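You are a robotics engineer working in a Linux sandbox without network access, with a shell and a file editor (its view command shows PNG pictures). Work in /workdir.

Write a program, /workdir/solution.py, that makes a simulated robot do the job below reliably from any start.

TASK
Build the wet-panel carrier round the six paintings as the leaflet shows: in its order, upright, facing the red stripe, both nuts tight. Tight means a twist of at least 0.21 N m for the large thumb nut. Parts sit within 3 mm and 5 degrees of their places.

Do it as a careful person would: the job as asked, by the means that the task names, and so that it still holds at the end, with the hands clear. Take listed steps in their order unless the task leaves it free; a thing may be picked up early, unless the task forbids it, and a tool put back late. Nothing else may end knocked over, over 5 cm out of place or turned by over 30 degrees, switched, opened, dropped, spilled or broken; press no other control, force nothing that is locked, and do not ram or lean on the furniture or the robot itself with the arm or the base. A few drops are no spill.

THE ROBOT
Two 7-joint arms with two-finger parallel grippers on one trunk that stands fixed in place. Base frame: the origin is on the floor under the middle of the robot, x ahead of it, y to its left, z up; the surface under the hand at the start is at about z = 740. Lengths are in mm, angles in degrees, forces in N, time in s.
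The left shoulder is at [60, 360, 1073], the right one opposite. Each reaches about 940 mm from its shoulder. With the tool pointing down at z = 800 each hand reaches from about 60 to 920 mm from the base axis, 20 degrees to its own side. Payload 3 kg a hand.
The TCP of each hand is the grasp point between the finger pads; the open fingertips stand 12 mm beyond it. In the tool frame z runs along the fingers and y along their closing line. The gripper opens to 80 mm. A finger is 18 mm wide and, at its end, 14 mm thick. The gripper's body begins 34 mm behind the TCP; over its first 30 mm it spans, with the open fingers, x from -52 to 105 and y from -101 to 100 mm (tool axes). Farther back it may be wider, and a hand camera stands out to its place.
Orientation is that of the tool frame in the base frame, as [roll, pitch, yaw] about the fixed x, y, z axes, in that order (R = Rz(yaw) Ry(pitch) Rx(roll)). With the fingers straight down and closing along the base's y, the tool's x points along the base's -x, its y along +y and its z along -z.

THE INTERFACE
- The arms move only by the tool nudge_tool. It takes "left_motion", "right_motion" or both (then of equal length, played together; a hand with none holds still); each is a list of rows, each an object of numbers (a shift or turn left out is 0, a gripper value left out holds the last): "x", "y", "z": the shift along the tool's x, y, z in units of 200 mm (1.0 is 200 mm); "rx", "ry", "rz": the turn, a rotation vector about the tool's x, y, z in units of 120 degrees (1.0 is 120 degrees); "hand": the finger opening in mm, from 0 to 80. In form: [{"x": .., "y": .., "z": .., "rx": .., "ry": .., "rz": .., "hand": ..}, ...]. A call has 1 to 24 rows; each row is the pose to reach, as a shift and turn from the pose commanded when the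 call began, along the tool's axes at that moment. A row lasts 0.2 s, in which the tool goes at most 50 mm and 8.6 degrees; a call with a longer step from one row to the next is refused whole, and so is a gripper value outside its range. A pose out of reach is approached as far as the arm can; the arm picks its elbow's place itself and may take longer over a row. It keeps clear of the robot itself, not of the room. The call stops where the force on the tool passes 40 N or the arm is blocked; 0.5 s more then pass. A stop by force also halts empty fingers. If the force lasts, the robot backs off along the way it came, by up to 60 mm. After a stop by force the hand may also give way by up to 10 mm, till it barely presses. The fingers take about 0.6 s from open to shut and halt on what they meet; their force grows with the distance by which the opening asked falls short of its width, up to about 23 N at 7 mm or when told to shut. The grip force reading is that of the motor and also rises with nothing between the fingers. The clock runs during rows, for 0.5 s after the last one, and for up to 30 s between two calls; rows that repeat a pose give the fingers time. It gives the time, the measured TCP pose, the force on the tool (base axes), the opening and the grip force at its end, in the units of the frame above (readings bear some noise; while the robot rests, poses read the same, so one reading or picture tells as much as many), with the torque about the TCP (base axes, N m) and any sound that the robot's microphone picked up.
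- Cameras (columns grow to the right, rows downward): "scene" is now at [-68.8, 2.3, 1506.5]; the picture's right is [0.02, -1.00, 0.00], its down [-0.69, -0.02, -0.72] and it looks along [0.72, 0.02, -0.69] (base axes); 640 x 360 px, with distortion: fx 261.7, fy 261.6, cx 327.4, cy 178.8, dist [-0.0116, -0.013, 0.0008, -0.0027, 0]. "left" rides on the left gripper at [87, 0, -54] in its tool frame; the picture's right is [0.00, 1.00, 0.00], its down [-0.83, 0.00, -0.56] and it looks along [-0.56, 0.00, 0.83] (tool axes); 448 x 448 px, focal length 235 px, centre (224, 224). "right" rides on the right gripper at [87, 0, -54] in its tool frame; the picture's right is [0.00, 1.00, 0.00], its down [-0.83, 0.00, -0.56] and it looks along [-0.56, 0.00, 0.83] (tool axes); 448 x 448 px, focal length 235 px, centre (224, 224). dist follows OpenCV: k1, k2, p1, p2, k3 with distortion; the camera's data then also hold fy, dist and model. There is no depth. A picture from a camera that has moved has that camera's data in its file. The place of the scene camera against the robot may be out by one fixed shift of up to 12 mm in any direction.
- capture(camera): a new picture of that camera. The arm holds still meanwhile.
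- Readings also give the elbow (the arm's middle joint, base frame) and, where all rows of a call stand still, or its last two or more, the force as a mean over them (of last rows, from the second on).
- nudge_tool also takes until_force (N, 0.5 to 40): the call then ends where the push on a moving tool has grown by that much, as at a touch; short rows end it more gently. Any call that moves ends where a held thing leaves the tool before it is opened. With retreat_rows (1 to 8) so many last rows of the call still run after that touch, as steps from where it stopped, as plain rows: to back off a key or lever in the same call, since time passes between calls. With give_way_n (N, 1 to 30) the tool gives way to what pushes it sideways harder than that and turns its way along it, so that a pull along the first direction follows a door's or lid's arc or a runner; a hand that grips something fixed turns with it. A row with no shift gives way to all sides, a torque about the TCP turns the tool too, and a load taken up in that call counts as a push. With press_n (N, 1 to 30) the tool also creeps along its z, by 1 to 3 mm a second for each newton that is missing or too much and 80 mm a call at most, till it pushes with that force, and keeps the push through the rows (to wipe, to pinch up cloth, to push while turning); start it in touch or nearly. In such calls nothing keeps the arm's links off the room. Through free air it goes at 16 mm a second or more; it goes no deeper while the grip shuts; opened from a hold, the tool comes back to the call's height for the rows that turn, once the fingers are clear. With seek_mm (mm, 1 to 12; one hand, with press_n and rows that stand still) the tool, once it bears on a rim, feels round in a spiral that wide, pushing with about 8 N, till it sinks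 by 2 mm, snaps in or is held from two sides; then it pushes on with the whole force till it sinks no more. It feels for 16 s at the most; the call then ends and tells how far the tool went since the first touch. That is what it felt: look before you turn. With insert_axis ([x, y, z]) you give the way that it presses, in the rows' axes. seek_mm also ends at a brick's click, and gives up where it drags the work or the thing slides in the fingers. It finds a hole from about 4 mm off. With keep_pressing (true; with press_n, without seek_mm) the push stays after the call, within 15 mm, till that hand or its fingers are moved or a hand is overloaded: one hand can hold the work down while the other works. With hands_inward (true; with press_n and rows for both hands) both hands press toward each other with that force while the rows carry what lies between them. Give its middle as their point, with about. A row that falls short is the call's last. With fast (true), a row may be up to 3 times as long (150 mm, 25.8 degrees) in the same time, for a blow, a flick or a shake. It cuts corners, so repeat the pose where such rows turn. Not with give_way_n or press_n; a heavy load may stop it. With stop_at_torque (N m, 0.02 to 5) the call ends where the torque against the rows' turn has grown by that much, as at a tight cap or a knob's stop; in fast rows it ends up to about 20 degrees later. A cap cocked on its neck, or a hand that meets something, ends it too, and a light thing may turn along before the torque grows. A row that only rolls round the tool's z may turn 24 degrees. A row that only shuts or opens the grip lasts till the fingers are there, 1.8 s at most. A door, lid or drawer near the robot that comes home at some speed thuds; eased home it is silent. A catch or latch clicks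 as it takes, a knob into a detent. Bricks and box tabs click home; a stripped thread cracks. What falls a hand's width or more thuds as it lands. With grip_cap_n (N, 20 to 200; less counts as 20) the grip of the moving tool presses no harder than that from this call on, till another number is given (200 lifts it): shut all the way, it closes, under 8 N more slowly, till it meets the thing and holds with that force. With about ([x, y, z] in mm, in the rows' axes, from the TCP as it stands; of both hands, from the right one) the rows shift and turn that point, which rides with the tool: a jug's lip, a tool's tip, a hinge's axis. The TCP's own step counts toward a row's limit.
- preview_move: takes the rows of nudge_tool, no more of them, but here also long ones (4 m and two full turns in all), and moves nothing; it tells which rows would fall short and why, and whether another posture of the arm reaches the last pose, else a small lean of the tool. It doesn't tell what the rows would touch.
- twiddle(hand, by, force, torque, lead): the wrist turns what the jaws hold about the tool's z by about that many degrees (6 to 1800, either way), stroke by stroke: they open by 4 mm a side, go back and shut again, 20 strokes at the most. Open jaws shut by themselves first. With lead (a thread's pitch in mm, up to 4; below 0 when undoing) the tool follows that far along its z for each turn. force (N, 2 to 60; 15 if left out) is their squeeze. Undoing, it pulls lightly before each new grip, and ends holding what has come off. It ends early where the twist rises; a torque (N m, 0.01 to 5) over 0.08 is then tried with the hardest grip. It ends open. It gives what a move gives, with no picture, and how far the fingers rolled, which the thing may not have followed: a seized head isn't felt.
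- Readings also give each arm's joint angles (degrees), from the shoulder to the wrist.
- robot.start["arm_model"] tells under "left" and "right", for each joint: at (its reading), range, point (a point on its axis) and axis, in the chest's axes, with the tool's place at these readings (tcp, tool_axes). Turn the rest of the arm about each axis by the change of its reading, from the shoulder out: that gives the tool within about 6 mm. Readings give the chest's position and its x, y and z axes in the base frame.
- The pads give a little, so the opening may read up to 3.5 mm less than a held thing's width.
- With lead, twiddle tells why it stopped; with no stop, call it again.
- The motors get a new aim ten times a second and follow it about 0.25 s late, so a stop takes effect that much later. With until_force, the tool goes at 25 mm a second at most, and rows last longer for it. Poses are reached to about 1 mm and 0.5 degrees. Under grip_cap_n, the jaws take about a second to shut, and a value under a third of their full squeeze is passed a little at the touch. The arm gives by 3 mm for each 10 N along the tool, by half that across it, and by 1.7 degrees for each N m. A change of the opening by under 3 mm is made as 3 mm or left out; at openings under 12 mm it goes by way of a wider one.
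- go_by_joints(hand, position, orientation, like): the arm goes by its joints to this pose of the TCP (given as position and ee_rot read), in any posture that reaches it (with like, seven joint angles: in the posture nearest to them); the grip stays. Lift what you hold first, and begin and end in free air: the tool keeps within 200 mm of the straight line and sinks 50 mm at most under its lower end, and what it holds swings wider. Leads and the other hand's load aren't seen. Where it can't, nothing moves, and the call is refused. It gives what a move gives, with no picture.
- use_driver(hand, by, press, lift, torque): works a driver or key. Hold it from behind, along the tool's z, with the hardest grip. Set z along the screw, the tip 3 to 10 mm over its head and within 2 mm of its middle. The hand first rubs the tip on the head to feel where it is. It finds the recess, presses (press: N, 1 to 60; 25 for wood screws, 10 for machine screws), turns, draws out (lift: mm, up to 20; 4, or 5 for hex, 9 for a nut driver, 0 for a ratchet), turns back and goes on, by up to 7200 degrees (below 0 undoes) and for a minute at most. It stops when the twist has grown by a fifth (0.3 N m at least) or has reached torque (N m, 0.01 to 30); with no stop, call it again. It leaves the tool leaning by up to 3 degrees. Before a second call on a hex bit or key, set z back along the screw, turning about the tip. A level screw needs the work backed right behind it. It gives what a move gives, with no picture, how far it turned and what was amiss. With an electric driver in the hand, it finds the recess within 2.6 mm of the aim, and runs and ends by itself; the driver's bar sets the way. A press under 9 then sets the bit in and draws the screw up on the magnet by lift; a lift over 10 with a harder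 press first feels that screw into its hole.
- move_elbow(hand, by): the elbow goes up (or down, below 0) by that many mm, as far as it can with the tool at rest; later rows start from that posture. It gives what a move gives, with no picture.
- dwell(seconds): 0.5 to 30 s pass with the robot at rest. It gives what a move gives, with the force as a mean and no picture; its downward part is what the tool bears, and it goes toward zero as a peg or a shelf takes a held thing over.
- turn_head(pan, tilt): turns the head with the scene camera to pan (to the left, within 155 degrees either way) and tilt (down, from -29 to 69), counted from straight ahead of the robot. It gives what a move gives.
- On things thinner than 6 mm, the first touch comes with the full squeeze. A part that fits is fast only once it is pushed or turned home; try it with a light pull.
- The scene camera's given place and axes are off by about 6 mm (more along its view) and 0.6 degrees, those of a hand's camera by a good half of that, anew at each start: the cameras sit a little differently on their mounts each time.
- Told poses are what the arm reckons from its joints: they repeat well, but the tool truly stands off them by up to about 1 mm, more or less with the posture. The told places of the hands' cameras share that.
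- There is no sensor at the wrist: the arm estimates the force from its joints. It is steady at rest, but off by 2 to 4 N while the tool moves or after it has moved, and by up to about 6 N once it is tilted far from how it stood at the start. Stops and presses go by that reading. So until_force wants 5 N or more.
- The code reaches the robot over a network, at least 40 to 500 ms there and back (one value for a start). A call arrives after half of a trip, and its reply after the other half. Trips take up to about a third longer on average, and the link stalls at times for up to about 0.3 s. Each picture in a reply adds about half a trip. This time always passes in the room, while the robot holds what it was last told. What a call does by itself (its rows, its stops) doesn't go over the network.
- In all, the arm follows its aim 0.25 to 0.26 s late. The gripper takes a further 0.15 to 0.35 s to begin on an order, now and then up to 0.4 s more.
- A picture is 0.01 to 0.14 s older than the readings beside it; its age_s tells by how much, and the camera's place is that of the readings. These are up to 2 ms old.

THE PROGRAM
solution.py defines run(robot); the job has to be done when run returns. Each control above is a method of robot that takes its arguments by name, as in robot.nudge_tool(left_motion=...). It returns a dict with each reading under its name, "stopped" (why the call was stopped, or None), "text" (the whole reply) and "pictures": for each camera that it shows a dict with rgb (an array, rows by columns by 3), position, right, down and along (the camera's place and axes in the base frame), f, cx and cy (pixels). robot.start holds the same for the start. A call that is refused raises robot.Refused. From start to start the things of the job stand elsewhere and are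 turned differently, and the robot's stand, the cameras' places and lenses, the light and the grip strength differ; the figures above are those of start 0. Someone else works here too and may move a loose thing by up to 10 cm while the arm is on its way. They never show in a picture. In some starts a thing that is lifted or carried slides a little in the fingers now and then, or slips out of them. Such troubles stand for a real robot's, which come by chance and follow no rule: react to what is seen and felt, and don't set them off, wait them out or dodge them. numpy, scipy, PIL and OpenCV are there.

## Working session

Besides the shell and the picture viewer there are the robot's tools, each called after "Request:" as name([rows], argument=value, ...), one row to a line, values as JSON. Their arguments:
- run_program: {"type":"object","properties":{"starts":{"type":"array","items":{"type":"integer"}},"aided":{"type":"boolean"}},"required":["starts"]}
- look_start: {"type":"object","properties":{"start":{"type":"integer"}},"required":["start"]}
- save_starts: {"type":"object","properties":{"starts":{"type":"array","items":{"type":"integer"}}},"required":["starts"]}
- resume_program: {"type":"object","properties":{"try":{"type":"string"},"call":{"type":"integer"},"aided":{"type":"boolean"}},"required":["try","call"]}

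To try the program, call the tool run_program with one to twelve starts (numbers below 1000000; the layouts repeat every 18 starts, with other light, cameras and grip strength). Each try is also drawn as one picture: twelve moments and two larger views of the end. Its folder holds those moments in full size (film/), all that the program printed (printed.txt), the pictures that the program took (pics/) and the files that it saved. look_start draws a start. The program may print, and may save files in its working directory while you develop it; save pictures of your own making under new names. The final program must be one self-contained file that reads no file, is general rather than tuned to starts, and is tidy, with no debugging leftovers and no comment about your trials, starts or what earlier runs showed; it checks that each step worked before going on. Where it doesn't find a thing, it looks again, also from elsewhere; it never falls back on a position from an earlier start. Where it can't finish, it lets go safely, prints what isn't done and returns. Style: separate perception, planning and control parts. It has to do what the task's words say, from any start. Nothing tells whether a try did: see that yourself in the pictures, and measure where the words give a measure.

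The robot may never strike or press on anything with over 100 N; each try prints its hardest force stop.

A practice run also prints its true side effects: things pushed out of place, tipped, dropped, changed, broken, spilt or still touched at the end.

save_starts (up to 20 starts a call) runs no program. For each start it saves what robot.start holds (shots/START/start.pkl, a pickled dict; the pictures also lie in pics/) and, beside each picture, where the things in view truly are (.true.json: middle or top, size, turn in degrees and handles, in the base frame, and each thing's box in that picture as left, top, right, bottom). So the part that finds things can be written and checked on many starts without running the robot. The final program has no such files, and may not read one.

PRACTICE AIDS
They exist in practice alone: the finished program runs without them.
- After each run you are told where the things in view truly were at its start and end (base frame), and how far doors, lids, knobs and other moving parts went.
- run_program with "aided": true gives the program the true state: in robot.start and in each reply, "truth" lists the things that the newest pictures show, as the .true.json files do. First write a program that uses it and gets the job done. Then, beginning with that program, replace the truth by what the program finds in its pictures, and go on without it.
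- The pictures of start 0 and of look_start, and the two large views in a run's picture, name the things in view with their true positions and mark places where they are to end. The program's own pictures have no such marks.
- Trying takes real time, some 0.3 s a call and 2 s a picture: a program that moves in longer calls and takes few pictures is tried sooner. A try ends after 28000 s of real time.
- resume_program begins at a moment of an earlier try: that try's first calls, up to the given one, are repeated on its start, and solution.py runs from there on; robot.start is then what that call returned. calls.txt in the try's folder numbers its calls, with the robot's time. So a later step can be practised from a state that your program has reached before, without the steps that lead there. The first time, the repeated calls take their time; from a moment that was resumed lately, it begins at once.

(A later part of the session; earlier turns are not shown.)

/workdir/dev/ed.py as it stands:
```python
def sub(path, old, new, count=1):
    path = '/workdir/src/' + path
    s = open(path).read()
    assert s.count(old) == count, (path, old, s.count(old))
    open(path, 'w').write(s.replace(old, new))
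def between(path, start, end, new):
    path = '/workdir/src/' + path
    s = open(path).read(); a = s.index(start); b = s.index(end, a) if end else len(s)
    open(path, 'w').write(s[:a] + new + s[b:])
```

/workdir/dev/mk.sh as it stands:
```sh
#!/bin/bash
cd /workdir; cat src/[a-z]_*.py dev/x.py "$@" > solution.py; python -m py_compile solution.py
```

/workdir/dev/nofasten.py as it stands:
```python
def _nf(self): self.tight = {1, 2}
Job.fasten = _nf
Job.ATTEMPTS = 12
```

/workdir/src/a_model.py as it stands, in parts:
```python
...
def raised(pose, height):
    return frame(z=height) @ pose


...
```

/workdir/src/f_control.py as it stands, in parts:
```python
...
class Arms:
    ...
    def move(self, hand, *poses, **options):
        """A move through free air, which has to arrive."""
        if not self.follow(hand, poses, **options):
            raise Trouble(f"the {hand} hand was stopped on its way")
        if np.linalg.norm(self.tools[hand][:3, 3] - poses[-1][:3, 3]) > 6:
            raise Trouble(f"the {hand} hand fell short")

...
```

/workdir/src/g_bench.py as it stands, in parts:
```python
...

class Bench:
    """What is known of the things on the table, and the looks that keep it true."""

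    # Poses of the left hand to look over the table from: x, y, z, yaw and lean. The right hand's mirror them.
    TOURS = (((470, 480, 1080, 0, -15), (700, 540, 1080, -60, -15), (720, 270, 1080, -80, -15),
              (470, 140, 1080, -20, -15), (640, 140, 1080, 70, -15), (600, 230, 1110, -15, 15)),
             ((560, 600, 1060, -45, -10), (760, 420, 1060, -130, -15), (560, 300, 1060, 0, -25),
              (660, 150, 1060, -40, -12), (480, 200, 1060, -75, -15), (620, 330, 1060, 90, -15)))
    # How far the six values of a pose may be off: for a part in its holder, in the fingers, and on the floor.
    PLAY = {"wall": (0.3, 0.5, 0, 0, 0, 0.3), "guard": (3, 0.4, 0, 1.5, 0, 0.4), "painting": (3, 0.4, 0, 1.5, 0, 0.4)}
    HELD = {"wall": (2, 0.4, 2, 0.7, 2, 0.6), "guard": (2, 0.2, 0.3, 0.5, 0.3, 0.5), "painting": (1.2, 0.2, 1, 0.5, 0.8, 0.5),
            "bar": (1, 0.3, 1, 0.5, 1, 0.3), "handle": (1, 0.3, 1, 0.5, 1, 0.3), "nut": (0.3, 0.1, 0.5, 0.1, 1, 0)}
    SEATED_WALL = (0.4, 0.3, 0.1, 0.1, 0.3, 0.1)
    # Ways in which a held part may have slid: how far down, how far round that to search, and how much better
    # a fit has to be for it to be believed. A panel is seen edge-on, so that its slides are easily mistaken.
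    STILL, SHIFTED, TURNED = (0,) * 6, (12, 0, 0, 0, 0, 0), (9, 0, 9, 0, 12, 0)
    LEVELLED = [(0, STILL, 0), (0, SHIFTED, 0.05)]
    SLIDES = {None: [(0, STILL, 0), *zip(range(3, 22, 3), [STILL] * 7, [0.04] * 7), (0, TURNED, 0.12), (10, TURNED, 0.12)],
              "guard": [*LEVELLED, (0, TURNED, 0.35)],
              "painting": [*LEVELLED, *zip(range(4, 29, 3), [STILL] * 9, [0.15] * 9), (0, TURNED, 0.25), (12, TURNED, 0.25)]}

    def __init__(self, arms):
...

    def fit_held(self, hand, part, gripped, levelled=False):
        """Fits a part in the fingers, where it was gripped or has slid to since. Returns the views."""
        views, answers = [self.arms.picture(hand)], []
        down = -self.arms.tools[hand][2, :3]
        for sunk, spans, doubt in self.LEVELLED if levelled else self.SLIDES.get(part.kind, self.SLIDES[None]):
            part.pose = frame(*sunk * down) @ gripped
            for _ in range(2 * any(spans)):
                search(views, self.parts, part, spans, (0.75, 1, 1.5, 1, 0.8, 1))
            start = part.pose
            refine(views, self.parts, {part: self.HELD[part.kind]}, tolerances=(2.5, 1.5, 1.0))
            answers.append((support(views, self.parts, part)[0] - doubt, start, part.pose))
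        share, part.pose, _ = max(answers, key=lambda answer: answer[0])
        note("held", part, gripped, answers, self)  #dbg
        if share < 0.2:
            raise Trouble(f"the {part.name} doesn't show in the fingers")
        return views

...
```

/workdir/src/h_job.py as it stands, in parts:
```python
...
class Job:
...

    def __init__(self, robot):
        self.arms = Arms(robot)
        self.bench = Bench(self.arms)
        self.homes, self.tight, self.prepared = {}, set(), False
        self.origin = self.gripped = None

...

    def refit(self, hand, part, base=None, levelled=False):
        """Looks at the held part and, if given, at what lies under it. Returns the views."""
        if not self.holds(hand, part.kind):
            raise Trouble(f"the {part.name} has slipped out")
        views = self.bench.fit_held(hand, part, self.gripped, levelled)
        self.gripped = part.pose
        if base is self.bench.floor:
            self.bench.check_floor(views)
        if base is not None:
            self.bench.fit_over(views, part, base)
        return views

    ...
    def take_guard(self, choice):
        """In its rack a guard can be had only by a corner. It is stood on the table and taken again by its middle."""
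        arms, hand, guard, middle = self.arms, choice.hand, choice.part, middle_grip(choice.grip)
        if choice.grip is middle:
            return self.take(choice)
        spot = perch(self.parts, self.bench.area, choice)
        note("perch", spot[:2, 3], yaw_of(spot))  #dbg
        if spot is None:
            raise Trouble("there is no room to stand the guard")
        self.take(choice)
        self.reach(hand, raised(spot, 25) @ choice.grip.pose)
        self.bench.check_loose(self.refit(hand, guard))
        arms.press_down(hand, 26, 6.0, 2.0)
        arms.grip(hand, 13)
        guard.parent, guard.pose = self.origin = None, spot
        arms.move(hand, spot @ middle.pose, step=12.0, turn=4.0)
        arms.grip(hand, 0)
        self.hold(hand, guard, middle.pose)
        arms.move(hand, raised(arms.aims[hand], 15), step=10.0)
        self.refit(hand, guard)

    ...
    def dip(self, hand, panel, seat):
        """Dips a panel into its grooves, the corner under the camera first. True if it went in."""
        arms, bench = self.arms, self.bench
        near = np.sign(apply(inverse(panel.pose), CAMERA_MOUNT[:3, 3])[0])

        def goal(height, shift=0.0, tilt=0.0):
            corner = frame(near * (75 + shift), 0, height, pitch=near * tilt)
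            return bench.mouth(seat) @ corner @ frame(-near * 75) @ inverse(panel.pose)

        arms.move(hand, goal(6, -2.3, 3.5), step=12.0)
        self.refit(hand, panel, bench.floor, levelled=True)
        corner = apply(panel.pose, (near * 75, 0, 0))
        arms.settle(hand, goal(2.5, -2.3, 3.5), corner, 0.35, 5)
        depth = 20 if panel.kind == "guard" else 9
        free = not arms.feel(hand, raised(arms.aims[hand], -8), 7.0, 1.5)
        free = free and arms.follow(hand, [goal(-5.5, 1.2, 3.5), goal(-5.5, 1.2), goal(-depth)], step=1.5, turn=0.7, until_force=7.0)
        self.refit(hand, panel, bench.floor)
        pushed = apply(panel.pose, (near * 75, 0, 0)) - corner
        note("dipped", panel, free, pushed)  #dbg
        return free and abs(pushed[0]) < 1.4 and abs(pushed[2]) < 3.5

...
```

View /workdir/tmp/m1.png

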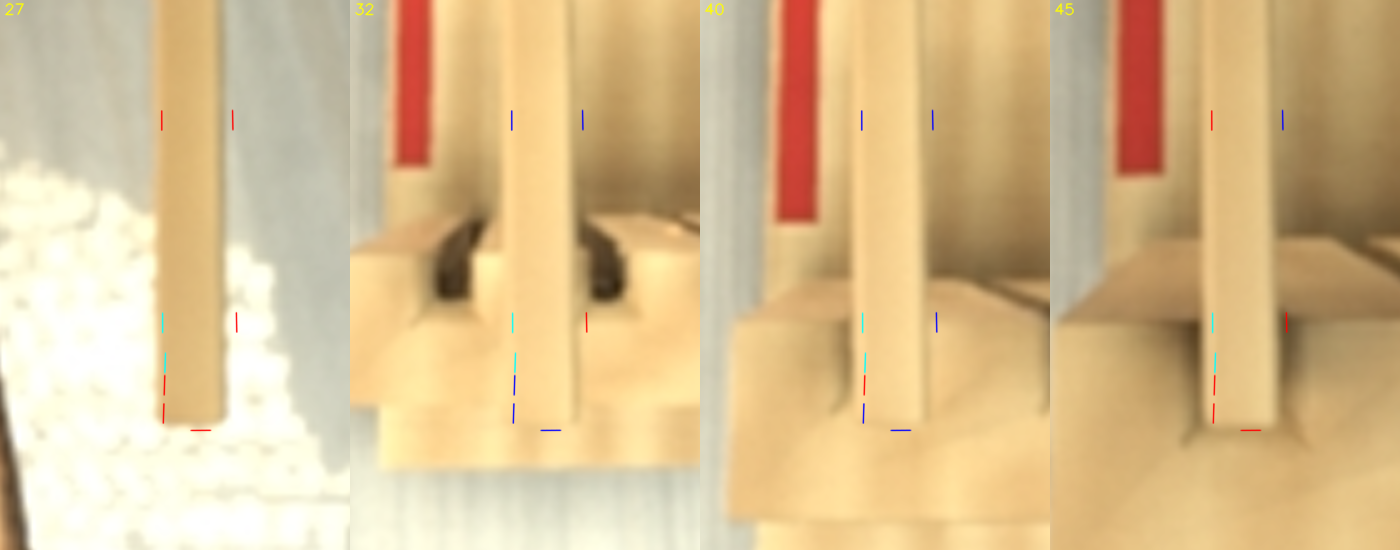

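```bash
cd /workdir/dev && python - <<'E'
from ed import *
between('g_bench.py', '    # Ways in which a held part', '\n    def __init__', '')
sub('g_bench.py', '''class Bench:
''', '''# A way in which a held part may have slid: how far down, how far round that to search, and how much better it has to
# fit to be believed. A panel is seen edge-on, so that its slides are easily mistaken.
Slide = namedtuple("Slide", "sunk spans doubt", defaults=(0, (0,) * 6, 0.0))
STILL, SHIFTED, TURNING = Slide(), Slide(0, (12, 0, 0, 0, 0, 0), 0.03), (9, 0, 9, 0, 12, 0)
SLIDES = {None: [STILL, *(Slide(sunk, doubt=0.04) for sunk in range(3, 22, 3)), Slide(0, TURNING, 0.12), Slide(10, TURNING, 0.12)],
          "guard": [STILL, Slide(0, TURNING, 0.35)],
          "painting": [STILL, *(Slide(sunk, doubt=0.15) for sunk in range(4, 29, 3)), Slide(0, TURNING, 0.25), Slide(12, TURNING, 0.25)]}


class Bench:
''')
sub('g_bench.py', 'gripped, levelled=False):', 'gripped, slides=None):')
sub('g_bench.py', 'in self.LEVELLED if levelled else self.SLIDES.get(part.kind, self.SLIDES[None]):', 'in slides or SLIDES.get(part.kind, SLIDES[None]):')
sub('g_bench.py', '(0.75, 1, 1.5, 1, 0.8, 1)', '(1.5 if spans[2] else 0.4, 1, 1.5, 1, 0.8, 1)')
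sub('g_bench.py', '"guard": (2, 0.2, 0.3, 0.5, 0.3, 0.5)', '"guard": (0.15, 0.3, 0.2, 0.5, 0.2, 0.5)')
sub('h_job.py', 'base=None, levelled=False):', 'base=None, slides=None):')
sub('h_job.py', 'self.gripped, levelled)', 'self.gripped, slides)')
sub('h_job.py', 'bench.floor, levelled=True)', 'bench.floor, [STILL])')
sub('h_job.py', '''        arms.move(hand, raised(arms.aims[hand], 15), step=10.0)
        self.refit(hand, guard)''', '''        arms.move(hand, raised(arms.aims[hand], 15), step=10.0)
        self.refit(hand, guard, slides=[STILL, SHIFTED])''')
E
cd .. && dev/mk.sh dev/y.py dev/nofasten.py
```

```text
(no output)
```

Request:
run_program(starts=[110,111,113,114,115,116,117,121,122,123,124,125], aided=true)

```text
start 110: the program ran to its end; ended at 1471 s after 1038 calls; force stops 1, the hardest at 40 N; side effects: none; picture: runs/048_start110/film.png
truly, at the start (base frame, mm): carrier floor middle [723.0, 98.0, 816.0], turned -75.0 degrees; grooved end wall middle [749.0, 513.0, 805.0], turned -84.0 degrees; plywood guard middle [646.0, 388.0, 763.0], turned -96.0 degrees; grooved end wall middle [795.0, -314.0, 805.0], turned 79.0 degrees; plywood guard middle [651.0, -197.0, 763.0], turned -64.0 degrees; landscape painting middle [741.0, -153.0, 795.0], turned -64.0 degrees; landscape painting middle [686.0, 384.0, 795.0], turned -96.0 degrees; landscape painting middle [795.0, -127.0, 795.0], turned -64.0 degrees; landscape painting middle [805.0, 371.0, 795.0], turned -96.0 degrees; landscape painting middle [687.0, -179.0, 795.0], turned -64.0 degrees; landscape painting middle [745.0, 377.0, 795.0], turned -96.0 degrees; clamping bar middle [561.0, 181.0, 746.0], turned -96.0 degrees; carrying handle middle [536.0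, 543.0, 767.0], turned 96.0 degrees; large thumb nut middle [514.0, 10.0, 747.0], turned 165.0 degrees; large thumb nut middle [647.0, -348.0, 747.0], turned 27.0 degrees; slotted drying block middle [723.0, -162.0, 750.0], turned -64.0 degrees
truly, at the end (base frame, mm): carrier floor middle [663.0, 73.0, 816.0], turned -100.0 degrees; grooved end wall middle [677.0, 150.0, 804.0], turned -100.0 degrees; grooved end wall middle [649.0, -4.0, 804.0], turned 80.0 degrees; plywood guard middle [601.0, 84.0, 773.0], turned 80.0 degrees; landscape painting middle [654.0, 74.0, 805.0], turned -100.0 degrees; landscape painting middle [637.0, 78.0, 805.0], turned -100.0 degrees; landscape painting middle [619.0, 81.0, 805.0], turned -100.0 degrees; clamping bar middle [664.0, 73.0, 865.0], turned 80.0 degrees; carrying handle middle [520.0, 549.0, 749.0], turned 92.0 degrees; large thumb nut middle [514.0, 10.0, 747.0], turned 165.0 degrees; large thumb nut middle [647.0, -348.0, 747.0], turned 27.0 degrees
Trouble: the bar has been moved
Trouble: the right hand was stopped on its way
Trouble: the handle has turned too far in the fingers
Trouble: the left hand was stopped on its way
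Trouble: the handle isn't where it was
Trouble: can't make out the handle
Trouble: the fingers missed the handle
Trouble: the fingers missed the handle
Trouble: can't make out the handle
Not done: handle, nut, tightening the nuts

start 111: the program ran to its end; ended at 1107 s after 830 calls; force stops 0; side effects: none; picture: runs/048_start111/film.png
truly, at the start (base frame, mm): carrier floor middle [631.0, 11.0, 816.0], turned 9.0 degrees; grooved end wall middle [589.0, 406.0, 805.0], turned -77.0 degrees; plywood guard middle [553.0, 224.0, 763.0], turned -81.0 degrees; grooved end wall middle [513.0, -439.0, 805.0], turned 66.0 degrees; plywood guard middle [567.0, -238.0, 763.0], turned -81.0 degrees; landscape painting middle [666.0, -222.0, 795.0], turned -81.0 degrees; landscape painting middle [593.0, 230.0, 795.0], turned -81.0 degrees; landscape painting middle [725.0, -213.0, 795.0], turned -81.0 degrees; landscape painting middle [712.0, 248.0, 795.0], turned -81.0 degrees; landscape painting middle [607.0, -232.0, 795.0], turned -81.0 degrees; landscape painting middle [652.0, 239.0, 795.0], turned -81.0 degrees; clamping bar middle [433.0, -4.0, 746.0], turned -92.0 degrees; carrying handle middle [471.0, 300.0, 767.0], turned 88.0 degrees; large thumb nut middle [508.0, -143.0, 747.0], turned 0.0 degrees; large thumb nut middle [629.0, -510.0, 747.0], turned 38.0 degrees; slotted drying block middle [633.0, 236.0, 750.0], turned -81.0 degrees
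truly, at the end (base frame, mm): carrier floor middle [631.0, 11.0, 816.0], turned 9.0 degrees; grooved end wall middle [708.0, 22.0, 804.0], turned -171.0 degrees; plywood guard middle [622.0, 73.0, 773.0], turned -172.0 degrees; grooved end wall middle [554.0, -1.0, 804.0], turned 9.0 degrees; landscape painting middle [624.0, 55.0, 805.0], turned 9.0 degrees; landscape painting middle [627.0, 38.0, 805.0], turned 8.0 degrees; landscape painting middle [630.0, 20.0, 805.0], turned 9.0 degrees; landscape painting middle [637.0, -34.0, 805.0], turned 9.0 degrees; clamping bar middle [631.0, 11.0, 865.0], turned -171.0 degrees; carrying handle middle [631.0, 11.0, 898.0], turned 9.0 degrees; large thumb nut middle [731.0, 26.0, 890.0], turned 9.0 degrees; large thumb nut middle [531.0, -5.0, 890.0], turned 57.0 degrees; mortised block middle [513.0, -439.0, 748.0], turned -114.0 degrees
Trouble: the handle has slid toward the fingertips
Trouble: the left hand was stopped on its way
Trouble: the right hand was stopped on its way
Trouble: the bar isn't where it was
Trouble: the handle has slid toward the fingertips
Trouble: the right hand was stopped on its way
Trouble: the nut isn't where it was
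The carrier is built and both nuts are tight.

start 113: the program ran to its end; ended at 967 s after 581 calls; force stops 0; side effects: none; picture: runs/048_start113/film.png
truly, at the start (base frame, mm): carrier floor middle [729.0, 33.0, 816.0], turned -177.0 degrees; grooved end wall middle [694.0, 482.0, 805.0], turned -97.0 degrees; plywood guard middle [674.0, 332.0, 763.0], turned -93.0 degrees; grooved end wall middle [806.0, -361.0, 805.0], turned 92.0 degrees; plywood guard middle [748.0, -196.0, 763.0], turned -86.0 degrees; landscape painting middle [847.0, -189.0, 795.0], turned -86.0 degrees; landscape painting middle [714.0, 330.0, 795.0], turned -93.0 degrees; landscape painting middle [907.0, -184.0, 795.0], turned -86.0 degrees; landscape painting middle [834.0, 323.0, 795.0], turned -93.0 degrees; landscape painting middle [788.0, -193.0, 795.0], turned -86.0 degrees; landscape painting middle [774.0, 326.0, 795.0], turned -93.0 degrees; clamping bar middle [520.0, -121.0, 746.0], turned -77.0 degrees; carrying handle middle [615.0, 281.0, 767.0], turned -93.0 degrees; large thumb nut middle [549.0, 183.0, 747.0], turned -10.0 degrees; large thumb nut middle [542.0, 76.0, 747.0], turned -165.0 degrees; slotted drying block middle [754.0, 328.0, 750.0], turned -93.0 degrees
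truly, at the end (base frame, mm): carrier floor middle [688.0, 31.0, 816.0], turned -178.0 degrees; grooved end wall middle [766.0, 34.0, 804.0], turned -178.0 degrees; plywood guard middle [692.0, -32.0, 773.0], turned 2.0 degrees; grooved end wall middle [610.0, 28.0, 804.0], turned 2.0 degrees; landscape painting middle [691.0, -14.0, 805.0], turned -178.0 degrees; landscape painting middle [691.0, 4.0, 805.0], turned -178.0 degrees; landscape painting middle [688.0, 22.0, 805.0], turned -178.0 degrees; landscape painting middle [688.0, 58.0, 805.0], turned -177.0 degrees; landscape painting middle [687.0, 76.0, 805.0], turned -178.0 degrees; clamping bar middle [689.0, 31.0, 865.0], turned 3.0 degrees; carrying handle middle [689.0, 31.0, 898.0], turned 3.0 degrees; large thumb nut middle [588.0, 27.0, 890.0], turned 172.0 degrees; large thumb nut middle [789.0, 36.0, 890.0], turned -116.0 degrees
The carrier is built and both nuts are tight.

start 114: the program ran to its end; ended at 1083 s after 830 calls; force stops 0; side effects: none; picture: runs/048_start114/film.png
truly, at the start (base frame, mm): carrier floor middle [642.0, 29.0, 816.0], turned 4.0 degrees; grooved end wall middle [632.0, 440.0, 805.0], turned -53.0 degrees; plywood guard middle [687.0, 235.0, 763.0], turned -100.0 degrees; grooved end wall middle [702.0, -439.0, 805.0], turned 100.0 degrees; plywood guard middle [472.0, -198.0, 763.0], turned -97.0 degrees; landscape painting middle [571.0, -209.0, 795.0], turned -97.0 degrees; landscape painting middle [727.0, 228.0, 795.0], turned -100.0 degrees; landscape painting middle [631.0, -216.0, 795.0], turned -97.0 degrees; landscape painting middle [845.0, 208.0, 795.0], turned -100.0 degrees; landscape painting middle [512.0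, -202.0, 795.0], turned -97.0 degrees; landscape painting middle [786.0, 218.0, 795.0], turned -100.0 degrees; clamping bar middle [450.0, 63.0, 746.0], turned -91.0 degrees; carrying handle middle [511.0, 277.0, 767.0], turned 93.0 degrees; large thumb nut middle [583.0, -368.0, 747.0], turned 123.0 degrees; large thumb nut middle [814.0, -307.0, 747.0], turned -82.0 degrees; slotted drying block middle [552.0, -207.0, 750.0], turned -97.0 degrees
truly, at the end (base frame, mm): carrier floor middle [641.0, 7.0, 816.0], turned -7.0 degrees; grooved end wall middle [564.0, 17.0, 804.0], turned -7.0 degrees; plywood guard middle [648.0, 70.0, 773.0], turned -7.0 degrees; grooved end wall middle [719.0, -1.0, 804.0], turned 173.0 degrees; plywood guard middle [633.0, -55.0, 773.0], turned 173.0 degrees; landscape painting middle [647.0, 52.0, 805.0], turned -7.0 degrees; landscape painting middle [645.0, 34.0, 805.0], turned -6.0 degrees; landscape painting middle [639.0, -19.0, 805.0], turned -6.0 degrees; landscape painting middle [636.0, -37.0, 805.0], turned -7.0 degrees; clamping bar middle [642.0, 8.0, 865.0], turned 173.0 degrees; carrying handle middle [642.0, 7.0, 898.0], turned -7.0 degrees; large thumb nut middle [541.0, 19.0, 890.0], turned 121.0 degrees; large thumb nut middle [741.0, -4.0, 890.0], turned -87.0 degrees
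Trouble: the left hand was stopped on its way
Trouble: the bar isn't where it was
Trouble: the left hand was stopped on its way
Trouble: the handle doesn't go in
The carrier is built and both nuts are tight.

start 115: the program ran to its end; ended at 1159 s after 733 calls; force stops 0; side effects: none; picture: runs/048_start115/film.png
truly, at the start (base frame, mm): carrier floor middle [737.0, 54.0, 816.0], turned -173.0 degrees; grooved end wall middle [713.0, 529.0, 805.0], turned -89.0 degrees; plywood guard middle [730.0, 319.0, 763.0], turned -59.0 degrees; grooved end wall middle [661.0, -354.0, 805.0], turned 111.0 degrees; plywood guard middle [681.0, -185.0, 763.0], turned -90.0 degrees; landscape painting middle [781.0, -184.0, 795.0], turned -90.0 degrees; landscape painting middle [764.0, 339.0, 795.0], turned -59.0 degrees; landscape painting middle [841.0, -184.0, 795.0], turned -90.0 degrees; landscape painting middle [867.0, 401.0, 795.0], turned -59.0 degrees; landscape painting middle [721.0, -184.0, 795.0], turned -90.0 degrees; landscape painting middle [816.0, 370.0, 795.0], turned -59.0 degrees; clamping bar middle [560.0, 100.0, 746.0], turned -90.0 degrees; carrying handle middle [497.0, 198.0, 767.0], turned 95.0 degrees; large thumb nut middle [577.0, -146.0, 747.0], turned 17.0 degrees; large thumb nut middle [492.0, -283.0, 747.0], turned -7.0 degrees; slotted drying block middle [761.0, -184.0, 750.0], turned -90.0 degrees
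truly, at the end (base frame, mm): carrier floor middle [657.0, 26.0, 816.0], turned -172.0 degrees; grooved end wall middle [734.0, 37.0, 804.0], turned -172.0 degrees; plywood guard middle [649.0, 88.0, 773.0], turned -172.0 degrees; grooved end wall middle [580.0, 15.0, 804.0], turned 8.0 degrees; landscape painting middle [663.0, -18.0, 805.0], turned -172.0 degrees; landscape painting middle [656.0, 34.0, 805.0], turned -172.0 degrees; landscape painting middle [653.0, 52.0, 805.0], turned -172.0 degrees; landscape painting middle [650.0, 70.0, 805.0], turned -172.0 degrees; clamping bar middle [657.0, 26.0, 865.0], turned 8.0 degrees; carrying handle middle [657.0, 26.0, 898.0], turned -172.0 degrees; large thumb nut middle [757.0, 41.0, 890.0], turned -154.0 degrees; large thumb nut middle [557.0, 12.0, 890.0], turned -177.0 degrees
Trouble: the nut isn't where it was
The carrier is built and both nuts are tight.

start 116: the program ran to its end; ended at 900 s after 633 calls; force stops 0; side effects: none; picture: runs/048_start116/film.png
truly, at the start (base frame, mm): carrier floor middle [798.0, 53.0, 816.0], turned -175.0 degrees; grooved end wall middle [734.0, 507.0, 805.0], turned -107.0 degrees; plywood guard middle [684.0, 339.0, 763.0], turned -94.0 degrees; grooved end wall middle [706.0, -345.0, 805.0], turned 65.0 degrees; plywood guard middle [729.0, -156.0, 763.0], turned -88.0 degrees; landscape painting middle [829.0, -152.0, 795.0], turned -88.0 degrees; landscape painting middle [724.0, 336.0, 795.0], turned -94.0 degrees; landscape painting middle [889.0, -150.0, 795.0], turned -88.0 degrees; landscape painting middle [844.0, 327.0, 795.0], turned -94.0 degrees; landscape painting middle [769.0, -154.0, 795.0], turned -88.0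 degrees; landscape painting middle [784.0, 332.0, 795.0], turned -94.0 degrees; clamping bar middle [563.0, 143.0, 746.0], turned -106.0 degrees; carrying handle middle [583.0, 481.0, 767.0], turned 88.0 degrees; large thumb nut middle [469.0, 74.0, 747.0], turned -99.0 degrees; large thumb nut middle [511.0, -41.0, 747.0], turned -62.0 degrees; mortised block middle [706.0, -345.0, 748.0], turned -115.0 degrees
truly, at the end (base frame, mm): carrier floor middle [678.0, 57.0, 816.0], turned -174.0 degrees; grooved end wall middle [755.0, 65.0, 804.0], turned -174.0 degrees; plywood guard middle [683.0, -6.0, 773.0], turned -174.0 degrees; grooved end wall middle [600.0, 49.0, 804.0], turned 6.0 degrees; landscape painting middle [682.0, 12.0, 805.0], turned -174.0 degrees; landscape painting middle [680.0, 30.0, 805.0], turned -174.0 degrees; landscape painting middle [676.0, 84.0, 805.0], turned -174.0 degrees; landscape painting middle [674.0, 102.0, 805.0], turned -174.0 degrees; clamping bar middle [678.0, 56.0, 865.0], turned 6.0 degrees; carrying handle middle [677.0, 57.0, 898.0], turned -174.0 degrees; large thumb nut middle [778.0, 67.0, 890.0], turned 87.0 degrees; large thumb nut middle [577.0, 47.0, 890.0], turned 124.0 degrees
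Trouble: the right hand was stopped on its way
Trouble: the right hand was stopped on its way
The carrier is built and both nuts are tight.

start 117: the program ran to its end; ended at 1637 s after 896 calls; force stops 0; side effects: none; picture: runs/048_start117/film.png
truly, at the start (base frame, mm): carrier floor middle [662.0, 31.0, 816.0], turned -91.0 degrees; grooved end wall middle [565.0, 448.0, 805.0], turned -97.0 degrees; plywood guard middle [529.0, 310.0, 763.0], turned -102.0 degrees; grooved end wall middle [575.0, -429.0, 805.0], turned 72.0 degrees; plywood guard middle [564.0, -289.0, 763.0], turned -77.0 degrees; landscape painting middle [661.0, -267.0, 795.0], turned -77.0 degrees; landscape painting middle [568.0, 301.0, 795.0], turned -102.0 degrees; landscape painting middle [720.0, -253.0, 795.0], turned -77.0 degrees; landscape painting middle [685.0, 276.0, 795.0], turned -102.0 degrees; landscape painting middle [603.0, -280.0, 795.0], turned -77.0 degrees; landscape painting middle [627.0, 289.0, 795.0], turned -102.0 degrees; clamping bar middle [491.0, -45.0, 746.0], turned 111.0 degrees; carrying handle middle [453.0, 239.0, 767.0], turned -88.0 degrees; large thumb nut middle [478.0, -205.0, 747.0], turned 178.0 degrees; large thumb nut middle [776.0, -386.0, 747.0], turned -111.0 degrees; slotted drying block middle [607.0, 293.0, 750.0], turned -102.0 degrees
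truly, at the end (base frame, mm): carrier floor middle [662.0, 31.0, 816.0], turned -92.0 degrees; grooved end wall middle [660.0, -47.0, 804.0], turned 88.0 degrees; plywood guard middle [599.0, 33.0, 773.0], turned -91.0 degrees; grooved end wall middle [664.0, 109.0, 804.0], turned -92.0 degrees; landscape painting middle [688.0, 30.0, 805.0], turned -91.0 degrees; landscape painting middle [671.0, 31.0, 805.0], turned -91.0 degrees; landscape painting middle [653.0, 31.0, 805.0], turned -91.0 degrees; landscape painting middle [634.0, 32.0, 805.0], turned -91.0 degrees; landscape painting middle [617.0, 32.0, 805.0], turned -91.0 degrees; clamping bar middle [675.0, 79.0, 887.0], turned -80.0 degrees; carrying handle middle [660.0, 23.0, 909.0], turned 90.0 degrees; large thumb nut middle [659.0, -70.0, 890.0], turned 87.0 degrees; large thumb nut middle [660.0, 133.0, 919.0], turned -154.0 degrees
Trouble: the bar isn't down on its seat
Trouble: the right hand fell short
Trouble: the right hand fell short
Trouble: the nut isn't where it was
Trouble: the nut isn't where it was
Trouble: the fingers missed the nut
Trouble: the fingers missed the nut
Trouble: can't make out the nut
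Not done: nut, tightening the nuts

start 121: the program ran to its end; ended at 1043 s after 593 calls; force stops 0; side effects: none; picture: runs/048_start121/film.png
truly, at the start (base frame, mm): carrier floor middle [695.0, 55.0, 816.0], turned 101.0 degrees; grooved end wall middle [568.0, 471.0, 805.0], turned -82.0 degrees; plywood guard middle [565.0, 274.0, 763.0], turned -68.0 degrees; grooved end wall middle [575.0, -396.0, 805.0], turned 73.0 degrees; plywood guard middle [513.0, -172.0, 763.0], turned -100.0 degrees; landscape painting middle [612.0, -189.0, 795.0], turned -100.0 degrees; landscape painting middle [602.0, 289.0, 795.0], turned -68.0 degrees; landscape painting middle [671.0, -199.0, 795.0], turned -100.0 degrees; landscape painting middle [713.0, 334.0, 795.0], turned -68.0 degrees; landscape painting middle [552.0, -178.0, 795.0], turned -100.0 degrees; landscape painting middle [658.0, 311.0, 795.0], turned -68.0 degrees; clamping bar middle [430.0, -267.0, 746.0], turned 89.0 degrees; carrying handle middle [429.0, 349.0, 767.0], turned -99.0 degrees; large thumb nut middle [379.0, 103.0, 747.0], turned 23.0 degrees; large thumb nut middle [447.0, 26.0, 747.0], turned 95.0 degrees; slotted drying block middle [592.0, -185.0, 750.0], turned -100.0 degrees
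truly, at the end (base frame, mm): carrier floor middle [694.0, 55.0, 816.0], turned 101.0 degrees; grooved end wall middle [679.0, 131.0, 804.0], turned -79.0 degrees; plywood guard middle [756.0, 67.0, 773.0], turned -79.0 degrees; grooved end wall middle [710.0, -22.0, 804.0], turned 101.0 degrees; plywood guard middle [632.0, 42.0, 773.0], turned 101.0 degrees; landscape painting middle [650.0, 46.0, 805.0], turned 101.0 degrees; landscape painting middle [668.0, 51.0, 805.0], turned 101.0 degrees; landscape painting middle [735.0, -162.0, 753.0], turned -99.0 degrees; landscape painting middle [713.0, 334.0, 795.0], turned -68.0 degrees; landscape painting middle [552.0, -178.0, 795.0], turned -100.0 degrees; landscape painting middle [657.0, 311.0, 795.0], turned -68.0 degrees; clamping bar middle [430.0, -267.0, 746.0], turned 89.0 degrees; carrying handle middle [423.0, 291.0, 767.0], turned 120.0 degrees; large thumb nut middle [379.0, 103.0, 747.0], turned 23.0 degrees; large thumb nut middle [447.0, 26.0, 747.0], turned 95.0 degrees
Trouble: the right hand was stopped on its way
Trouble: the fingers missed the green painting
Trouble: the fingers missed the green painting
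Trouble: the fingers missed the green painting
Trouble: the fingers missed the green painting
Trouble: the fingers missed the green painting
Not done: green painting, yellow painting, orange painting, red painting, bar, handle, nut, tightening the nuts

start 122: the program ran to its end; ended at 851 s after 619 calls; force stops 0; side effects: none; picture: runs/048_start122/film.png
truly, at the start (base frame, mm): carrier floor middle [635.0, 73.0, 816.0], turned 17.0 degrees; grooved end wall middle [658.0, 480.0, 805.0], turned -117.0 degrees; plywood guard middle [551.0, 292.0, 763.0], turned -86.0 degrees; grooved end wall middle [698.0, -296.0, 805.0], turned 77.0 degrees; plywood guard middle [645.0, -169.0, 763.0], turned -83.0 degrees; landscape painting middle [744.0, -157.0, 795.0], turned -83.0 degrees; landscape painting middle [591.0, 295.0, 795.0], turned -86.0 degrees; landscape painting middle [803.0, -149.0, 795.0], turned -83.0 degrees; landscape painting middle [711.0, 304.0, 795.0], turned -86.0 degrees; landscape painting middle [684.0, -164.0, 795.0], turned -83.0 degrees; landscape painting middle [651.0, 299.0, 795.0], turned -86.0 degrees; clamping bar middle [443.0, 107.0, 746.0], turned -97.0 degrees; carrying handle middle [431.0, 361.0, 767.0], turned -57.0 degrees; large thumb nut middle [657.0, -420.0, 747.0], turned -39.0 degrees; large thumb nut middle [474.0, -209.0, 747.0], turned 61.0 degrees; slotted drying block middle [724.0, -159.0, 750.0], turned -83.0 degrees
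truly, at the end (base frame, mm): carrier floor middle [655.0, 77.0, 816.0], turned 15.0 degrees; grooved end wall middle [730.0, 97.0, 804.0], turned -165.0 degrees; grooved end wall middle [580.0, 56.0, 804.0], turned 15.0 degrees; landscape painting middle [644.0, 120.0, 805.0], turned 15.0 degrees; landscape painting middle [649.0, 103.0, 805.0], turned 15.0 degrees; landscape painting middle [663.0, 50.0, 805.0], turned 15.0 degrees; landscape painting middle [668.0, 33.0, 805.0], turned 15.0 degrees; clamping bar middle [655.0, 77.0, 865.0], turned -165.0 degrees; carrying handle middle [654.0, 77.0, 898.0], turned -165.0 degrees; large thumb nut middle [557.0, 50.0, 890.0], turned -18.0 degrees; large thumb nut middle [752.0, 103.0, 890.0], turned 77.0 degrees
Trouble: the fingers missed the nut
The carrier is built and both nuts are tight.

start 123: the program ran to its end; ended at 927 s after 575 calls; force stops 0; side effects: none; picture: runs/048_start123/film.png
truly, at the start (base frame, mm): carrier floor middle [639.0, 237.0, 816.0], turned 12.0 degrees; grooved end wall middle [708.0, 619.0, 805.0], turned -85.0 degrees; plywood guard middle [574.0, 455.0, 763.0], turned -88.0 degrees; grooved end wall middle [671.0, -220.0, 805.0], turned 96.0 degrees; plywood guard middle [559.0, -96.0, 763.0], turned -91.0 degrees; landscape painting middle [659.0, -97.0, 795.0], turned -91.0 degrees; landscape painting middle [614.0, 457.0, 795.0], turned -88.0 degrees; landscape painting middle [719.0, -97.0, 795.0], turned -91.0 degrees; landscape painting middle [734.0, 460.0, 795.0], turned -88.0 degrees; landscape painting middle [599.0, -96.0, 795.0], turned -91.0 degrees; landscape painting middle [674.0, 458.0, 795.0], turned -88.0 degrees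; clamping bar middle [435.0, 245.0, 746.0], turned 80.0 degrees; carrying handle middle [461.0, 542.0, 767.0], turned 111.0 degrees; large thumb nut middle [475.0, -88.0, 747.0], turned -112.0 degrees; large thumb nut middle [495.0, -242.0, 747.0], turned -27.0 degrees; slotted drying block middle [639.0, -97.0, 750.0], turned -91.0 degrees
truly, at the end (base frame, mm): carrier floor middle [619.0, 162.0, 816.0], turned 36.0 degrees; grooved end wall middle [682.0, 208.0, 804.0], turned -144.0 degrees; plywood guard middle [582.0, 213.0, 773.0], turned 36.0 degrees; grooved end wall middle [556.0, 116.0, 804.0], turned 36.0 degrees; landscape painting middle [592.0, 199.0, 805.0], turned 36.0 degrees; landscape painting middle [604.0, 184.0, 805.0], turned 36.0 degrees; landscape painting middle [614.0, 170.0, 805.0], turned 36.0 degrees; landscape painting middle [635.0, 141.0, 805.0], turned 36.0 degrees; landscape painting middle [646.0, 126.0, 805.0], turned 36.0 degrees; clamping bar middle [619.0, 162.0, 865.0], turned 36.0 degrees; carrying handle middle [619.0, 162.0, 898.0], turned 36.0 degrees; large thumb nut middle [700.0, 222.0, 890.0], turned -73.0 degrees; large thumb nut middle [538.0, 102.0, 890.0], turned 10.0 degrees
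The carrier is built and both nuts are tight.

start 124: the program ran to its end; ended at 962 s after 612 calls; force stops 0; side effects: none; picture: runs/048_start124/film.png
truly, at the start (base frame, mm): carrier floor middle [634.0, 46.0, 816.0], turned 61.0 degrees; grooved end wall middle [661.0, 486.0, 805.0], turned -111.0 degrees; plywood guard middle [443.0, 289.0, 763.0], turned -81.0 degrees; grooved end wall middle [573.0, -381.0, 805.0], turned 102.0 degrees; plywood guard middle [483.0, -195.0, 763.0], turned -91.0 degrees; landscape painting middle [583.0, -197.0, 795.0], turned -91.0 degrees; landscape painting middle [482.0, 295.0, 795.0], turned -81.0 degrees; landscape painting middle [643.0, -198.0, 795.0], turned -91.0 degrees; landscape painting middle [601.0, 315.0, 795.0], turned -81.0 degrees; landscape painting middle [523.0, -195.0, 795.0], turned -91.0 degrees; landscape painting middle [541.0, 305.0, 795.0], turned -81.0 degrees; clamping bar middle [384.0, -154.0, 746.0], turned -73.0 degrees; carrying handle middle [359.0, 224.0, 767.0], turned 75.0 degrees; large thumb nut middle [422.0, -309.0, 747.0], turned -121.0 degrees; large thumb nut middle [537.0, -314.0, 747.0], turned 87.0 degrees; slotted drying block middle [522.0, 302.0, 750.0], turned -81.0 degrees
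truly, at the end (base frame, mm): carrier floor middle [633.0, 46.0, 816.0], turned 61.0 degrees; grooved end wall middle [671.0, 114.0, 804.0], turned -119.0 degrees; grooved end wall middle [594.0, -22.0, 804.0], turned 61.0 degrees; plywood guard middle [578.0, 77.0, 773.0], turned 60.0 degrees; landscape painting middle [593.0, 68.0, 805.0], turned 61.0 degrees; landscape painting middle [609.0, 59.0, 805.0], turned 61.0 degrees; landscape painting middle [625.0, 51.0, 805.0], turned 61.0 degrees; landscape painting middle [656.0, 33.0, 805.0], turned 61.0 degrees; landscape painting middle [671.0, 24.0, 805.0], turned 61.0 degrees; clamping bar middle [632.0, 46.0, 865.0], turned -119.0 degrees; carrying handle middle [632.0, 46.0, 898.0], turned 61.0 degrees; large thumb nut middle [682.0, 134.0, 890.0], turned -62.0 degrees; large thumb nut middle [583.0, -42.0, 890.0], turned -121.0 degrees
Trouble: the fingers missed the nut
The carrier is built and both nuts are tight.

start 125: the program ran to its end; ended at 952 s after 659 calls; force stops 0; side effects: none; picture: runs/048_start125/film.png
truly, at the start (base frame, mm): carrier floor middle [711.0, 80.0, 816.0], turned -143.0 degrees; grooved end wall middle [751.0, 508.0, 805.0], turned -112.0 degrees; plywood guard middle [605.0, 380.0, 763.0], turned -106.0 degrees; grooved end wall middle [615.0, -327.0, 805.0], turned 86.0 degrees; plywood guard middle [615.0, -180.0, 763.0], turned -91.0 degrees; landscape painting middle [715.0, -182.0, 795.0], turned -91.0 degrees; landscape painting middle [644.0, 369.0, 795.0], turned -106.0 degrees; landscape painting middle [775.0, -183.0, 795.0], turned -91.0 degrees; landscape painting middle [759.0, 335.0, 795.0], turned -106.0 degrees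; landscape painting middle [655.0, -181.0, 795.0], turned -91.0 degrees; landscape painting middle [701.0, 352.0, 795.0], turned -106.0 degrees; clamping bar middle [501.0, 82.0, 746.0], turned -83.0 degrees; carrying handle middle [496.0, 377.0, 767.0], turned -111.0 degrees; large thumb nut middle [422.0, 180.0, 747.0], turned -18.0 degrees; large thumb nut middle [514.0, -84.0, 747.0], turned 77.0 degrees; slotted drying block middle [682.0, 358.0, 750.0], turned -106.0 degrees
truly, at the end (base frame, mm): carrier floor middle [690.0, 52.0, 816.0], turned -142.0 degrees; grooved end wall middle [752.0, 100.0, 804.0], turned -142.0 degrees; plywood guard middle [651.0, 102.0, 773.0], turned -142.0 degrees; grooved end wall middle [628.0, 4.0, 804.0], turned 38.0 degrees; landscape painting middle [718.0, 16.0, 805.0], turned -142.0 degrees; landscape painting middle [684.0, 59.0, 805.0], turned -142.0 degrees; landscape painting middle [673.0, 73.0, 805.0], turned -142.0 degrees; landscape painting middle [662.0, 88.0, 805.0], turned -142.0 degrees; clamping bar middle [690.0, 52.0, 865.0], turned 38.0 degrees; carrying handle middle [690.0, 52.0, 898.0], turned 38.0 degrees; large thumb nut middle [770.0, 114.0, 890.0], turned -159.0 degrees; large thumb nut middle [610.0, -9.0, 890.0], turned -65.0 degrees
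Trouble: the nut isn't where it was
The carrier is built and both nuts are tight.
```

```bash
cd /workdir; ls; wc -l src/*.py; ls runs | tail -15; cat dev/r.sh dev/n.sh dev/mk.sh
```

```text
__pycache__
dev
pics
runs
shots
solution.py
src
start0
tmp
   327 src/a_model.py
   264 src/b_vision.py
   348 src/c_finding.py
   232 src/d_geometry.py
   389 src/e_planning.py
   154 src/f_control.py
   164 src/g_bench.py
   467 src/h_job.py
  2345 total
046_start124
046_start125
047_start117
048_start110
048_start111
048_start113
048_start114
048_start115
048_start116
048_start117
048_start121
048_start122
048_start123
048_start124
048_start125
#!/bin/bash
# short report of run $1: per start, key notes
for f in /workdir/runs/$(printf %03d $1)_start*; do echo "--- $(basename $f): $(tail -n 1 $f/printed.txt)"; grep '^N' $f/log.txt | sed -e 's/^N //' -e 's/  */ /g' -e 's/np.float64//g' -e 's/\[ /[/g' -e 's/ \]/]/g' | grep -E "${2:-trouble|plan}" | cut -c1-${3:-220}; done
#!/bin/bash
# notes of run $1 (start $2), optional grep pattern $3
f=$(ls -d /workdir/runs/$(printf %03d $1)_start$2* | tail -1)
grep '^N' $f/log.txt | sed -e 's/^N //' -e 's/  */ /g' -e 's/np.float64//g' -e 's/\[ /[/g' -e 's/ \]/]/g' | grep -E "${3:-.}"
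#!/bin/bash
cd /workdir; cat src/[a-z]_*.py dev/x.py "$@" > solution.py; python -m py_compile solution.py
```

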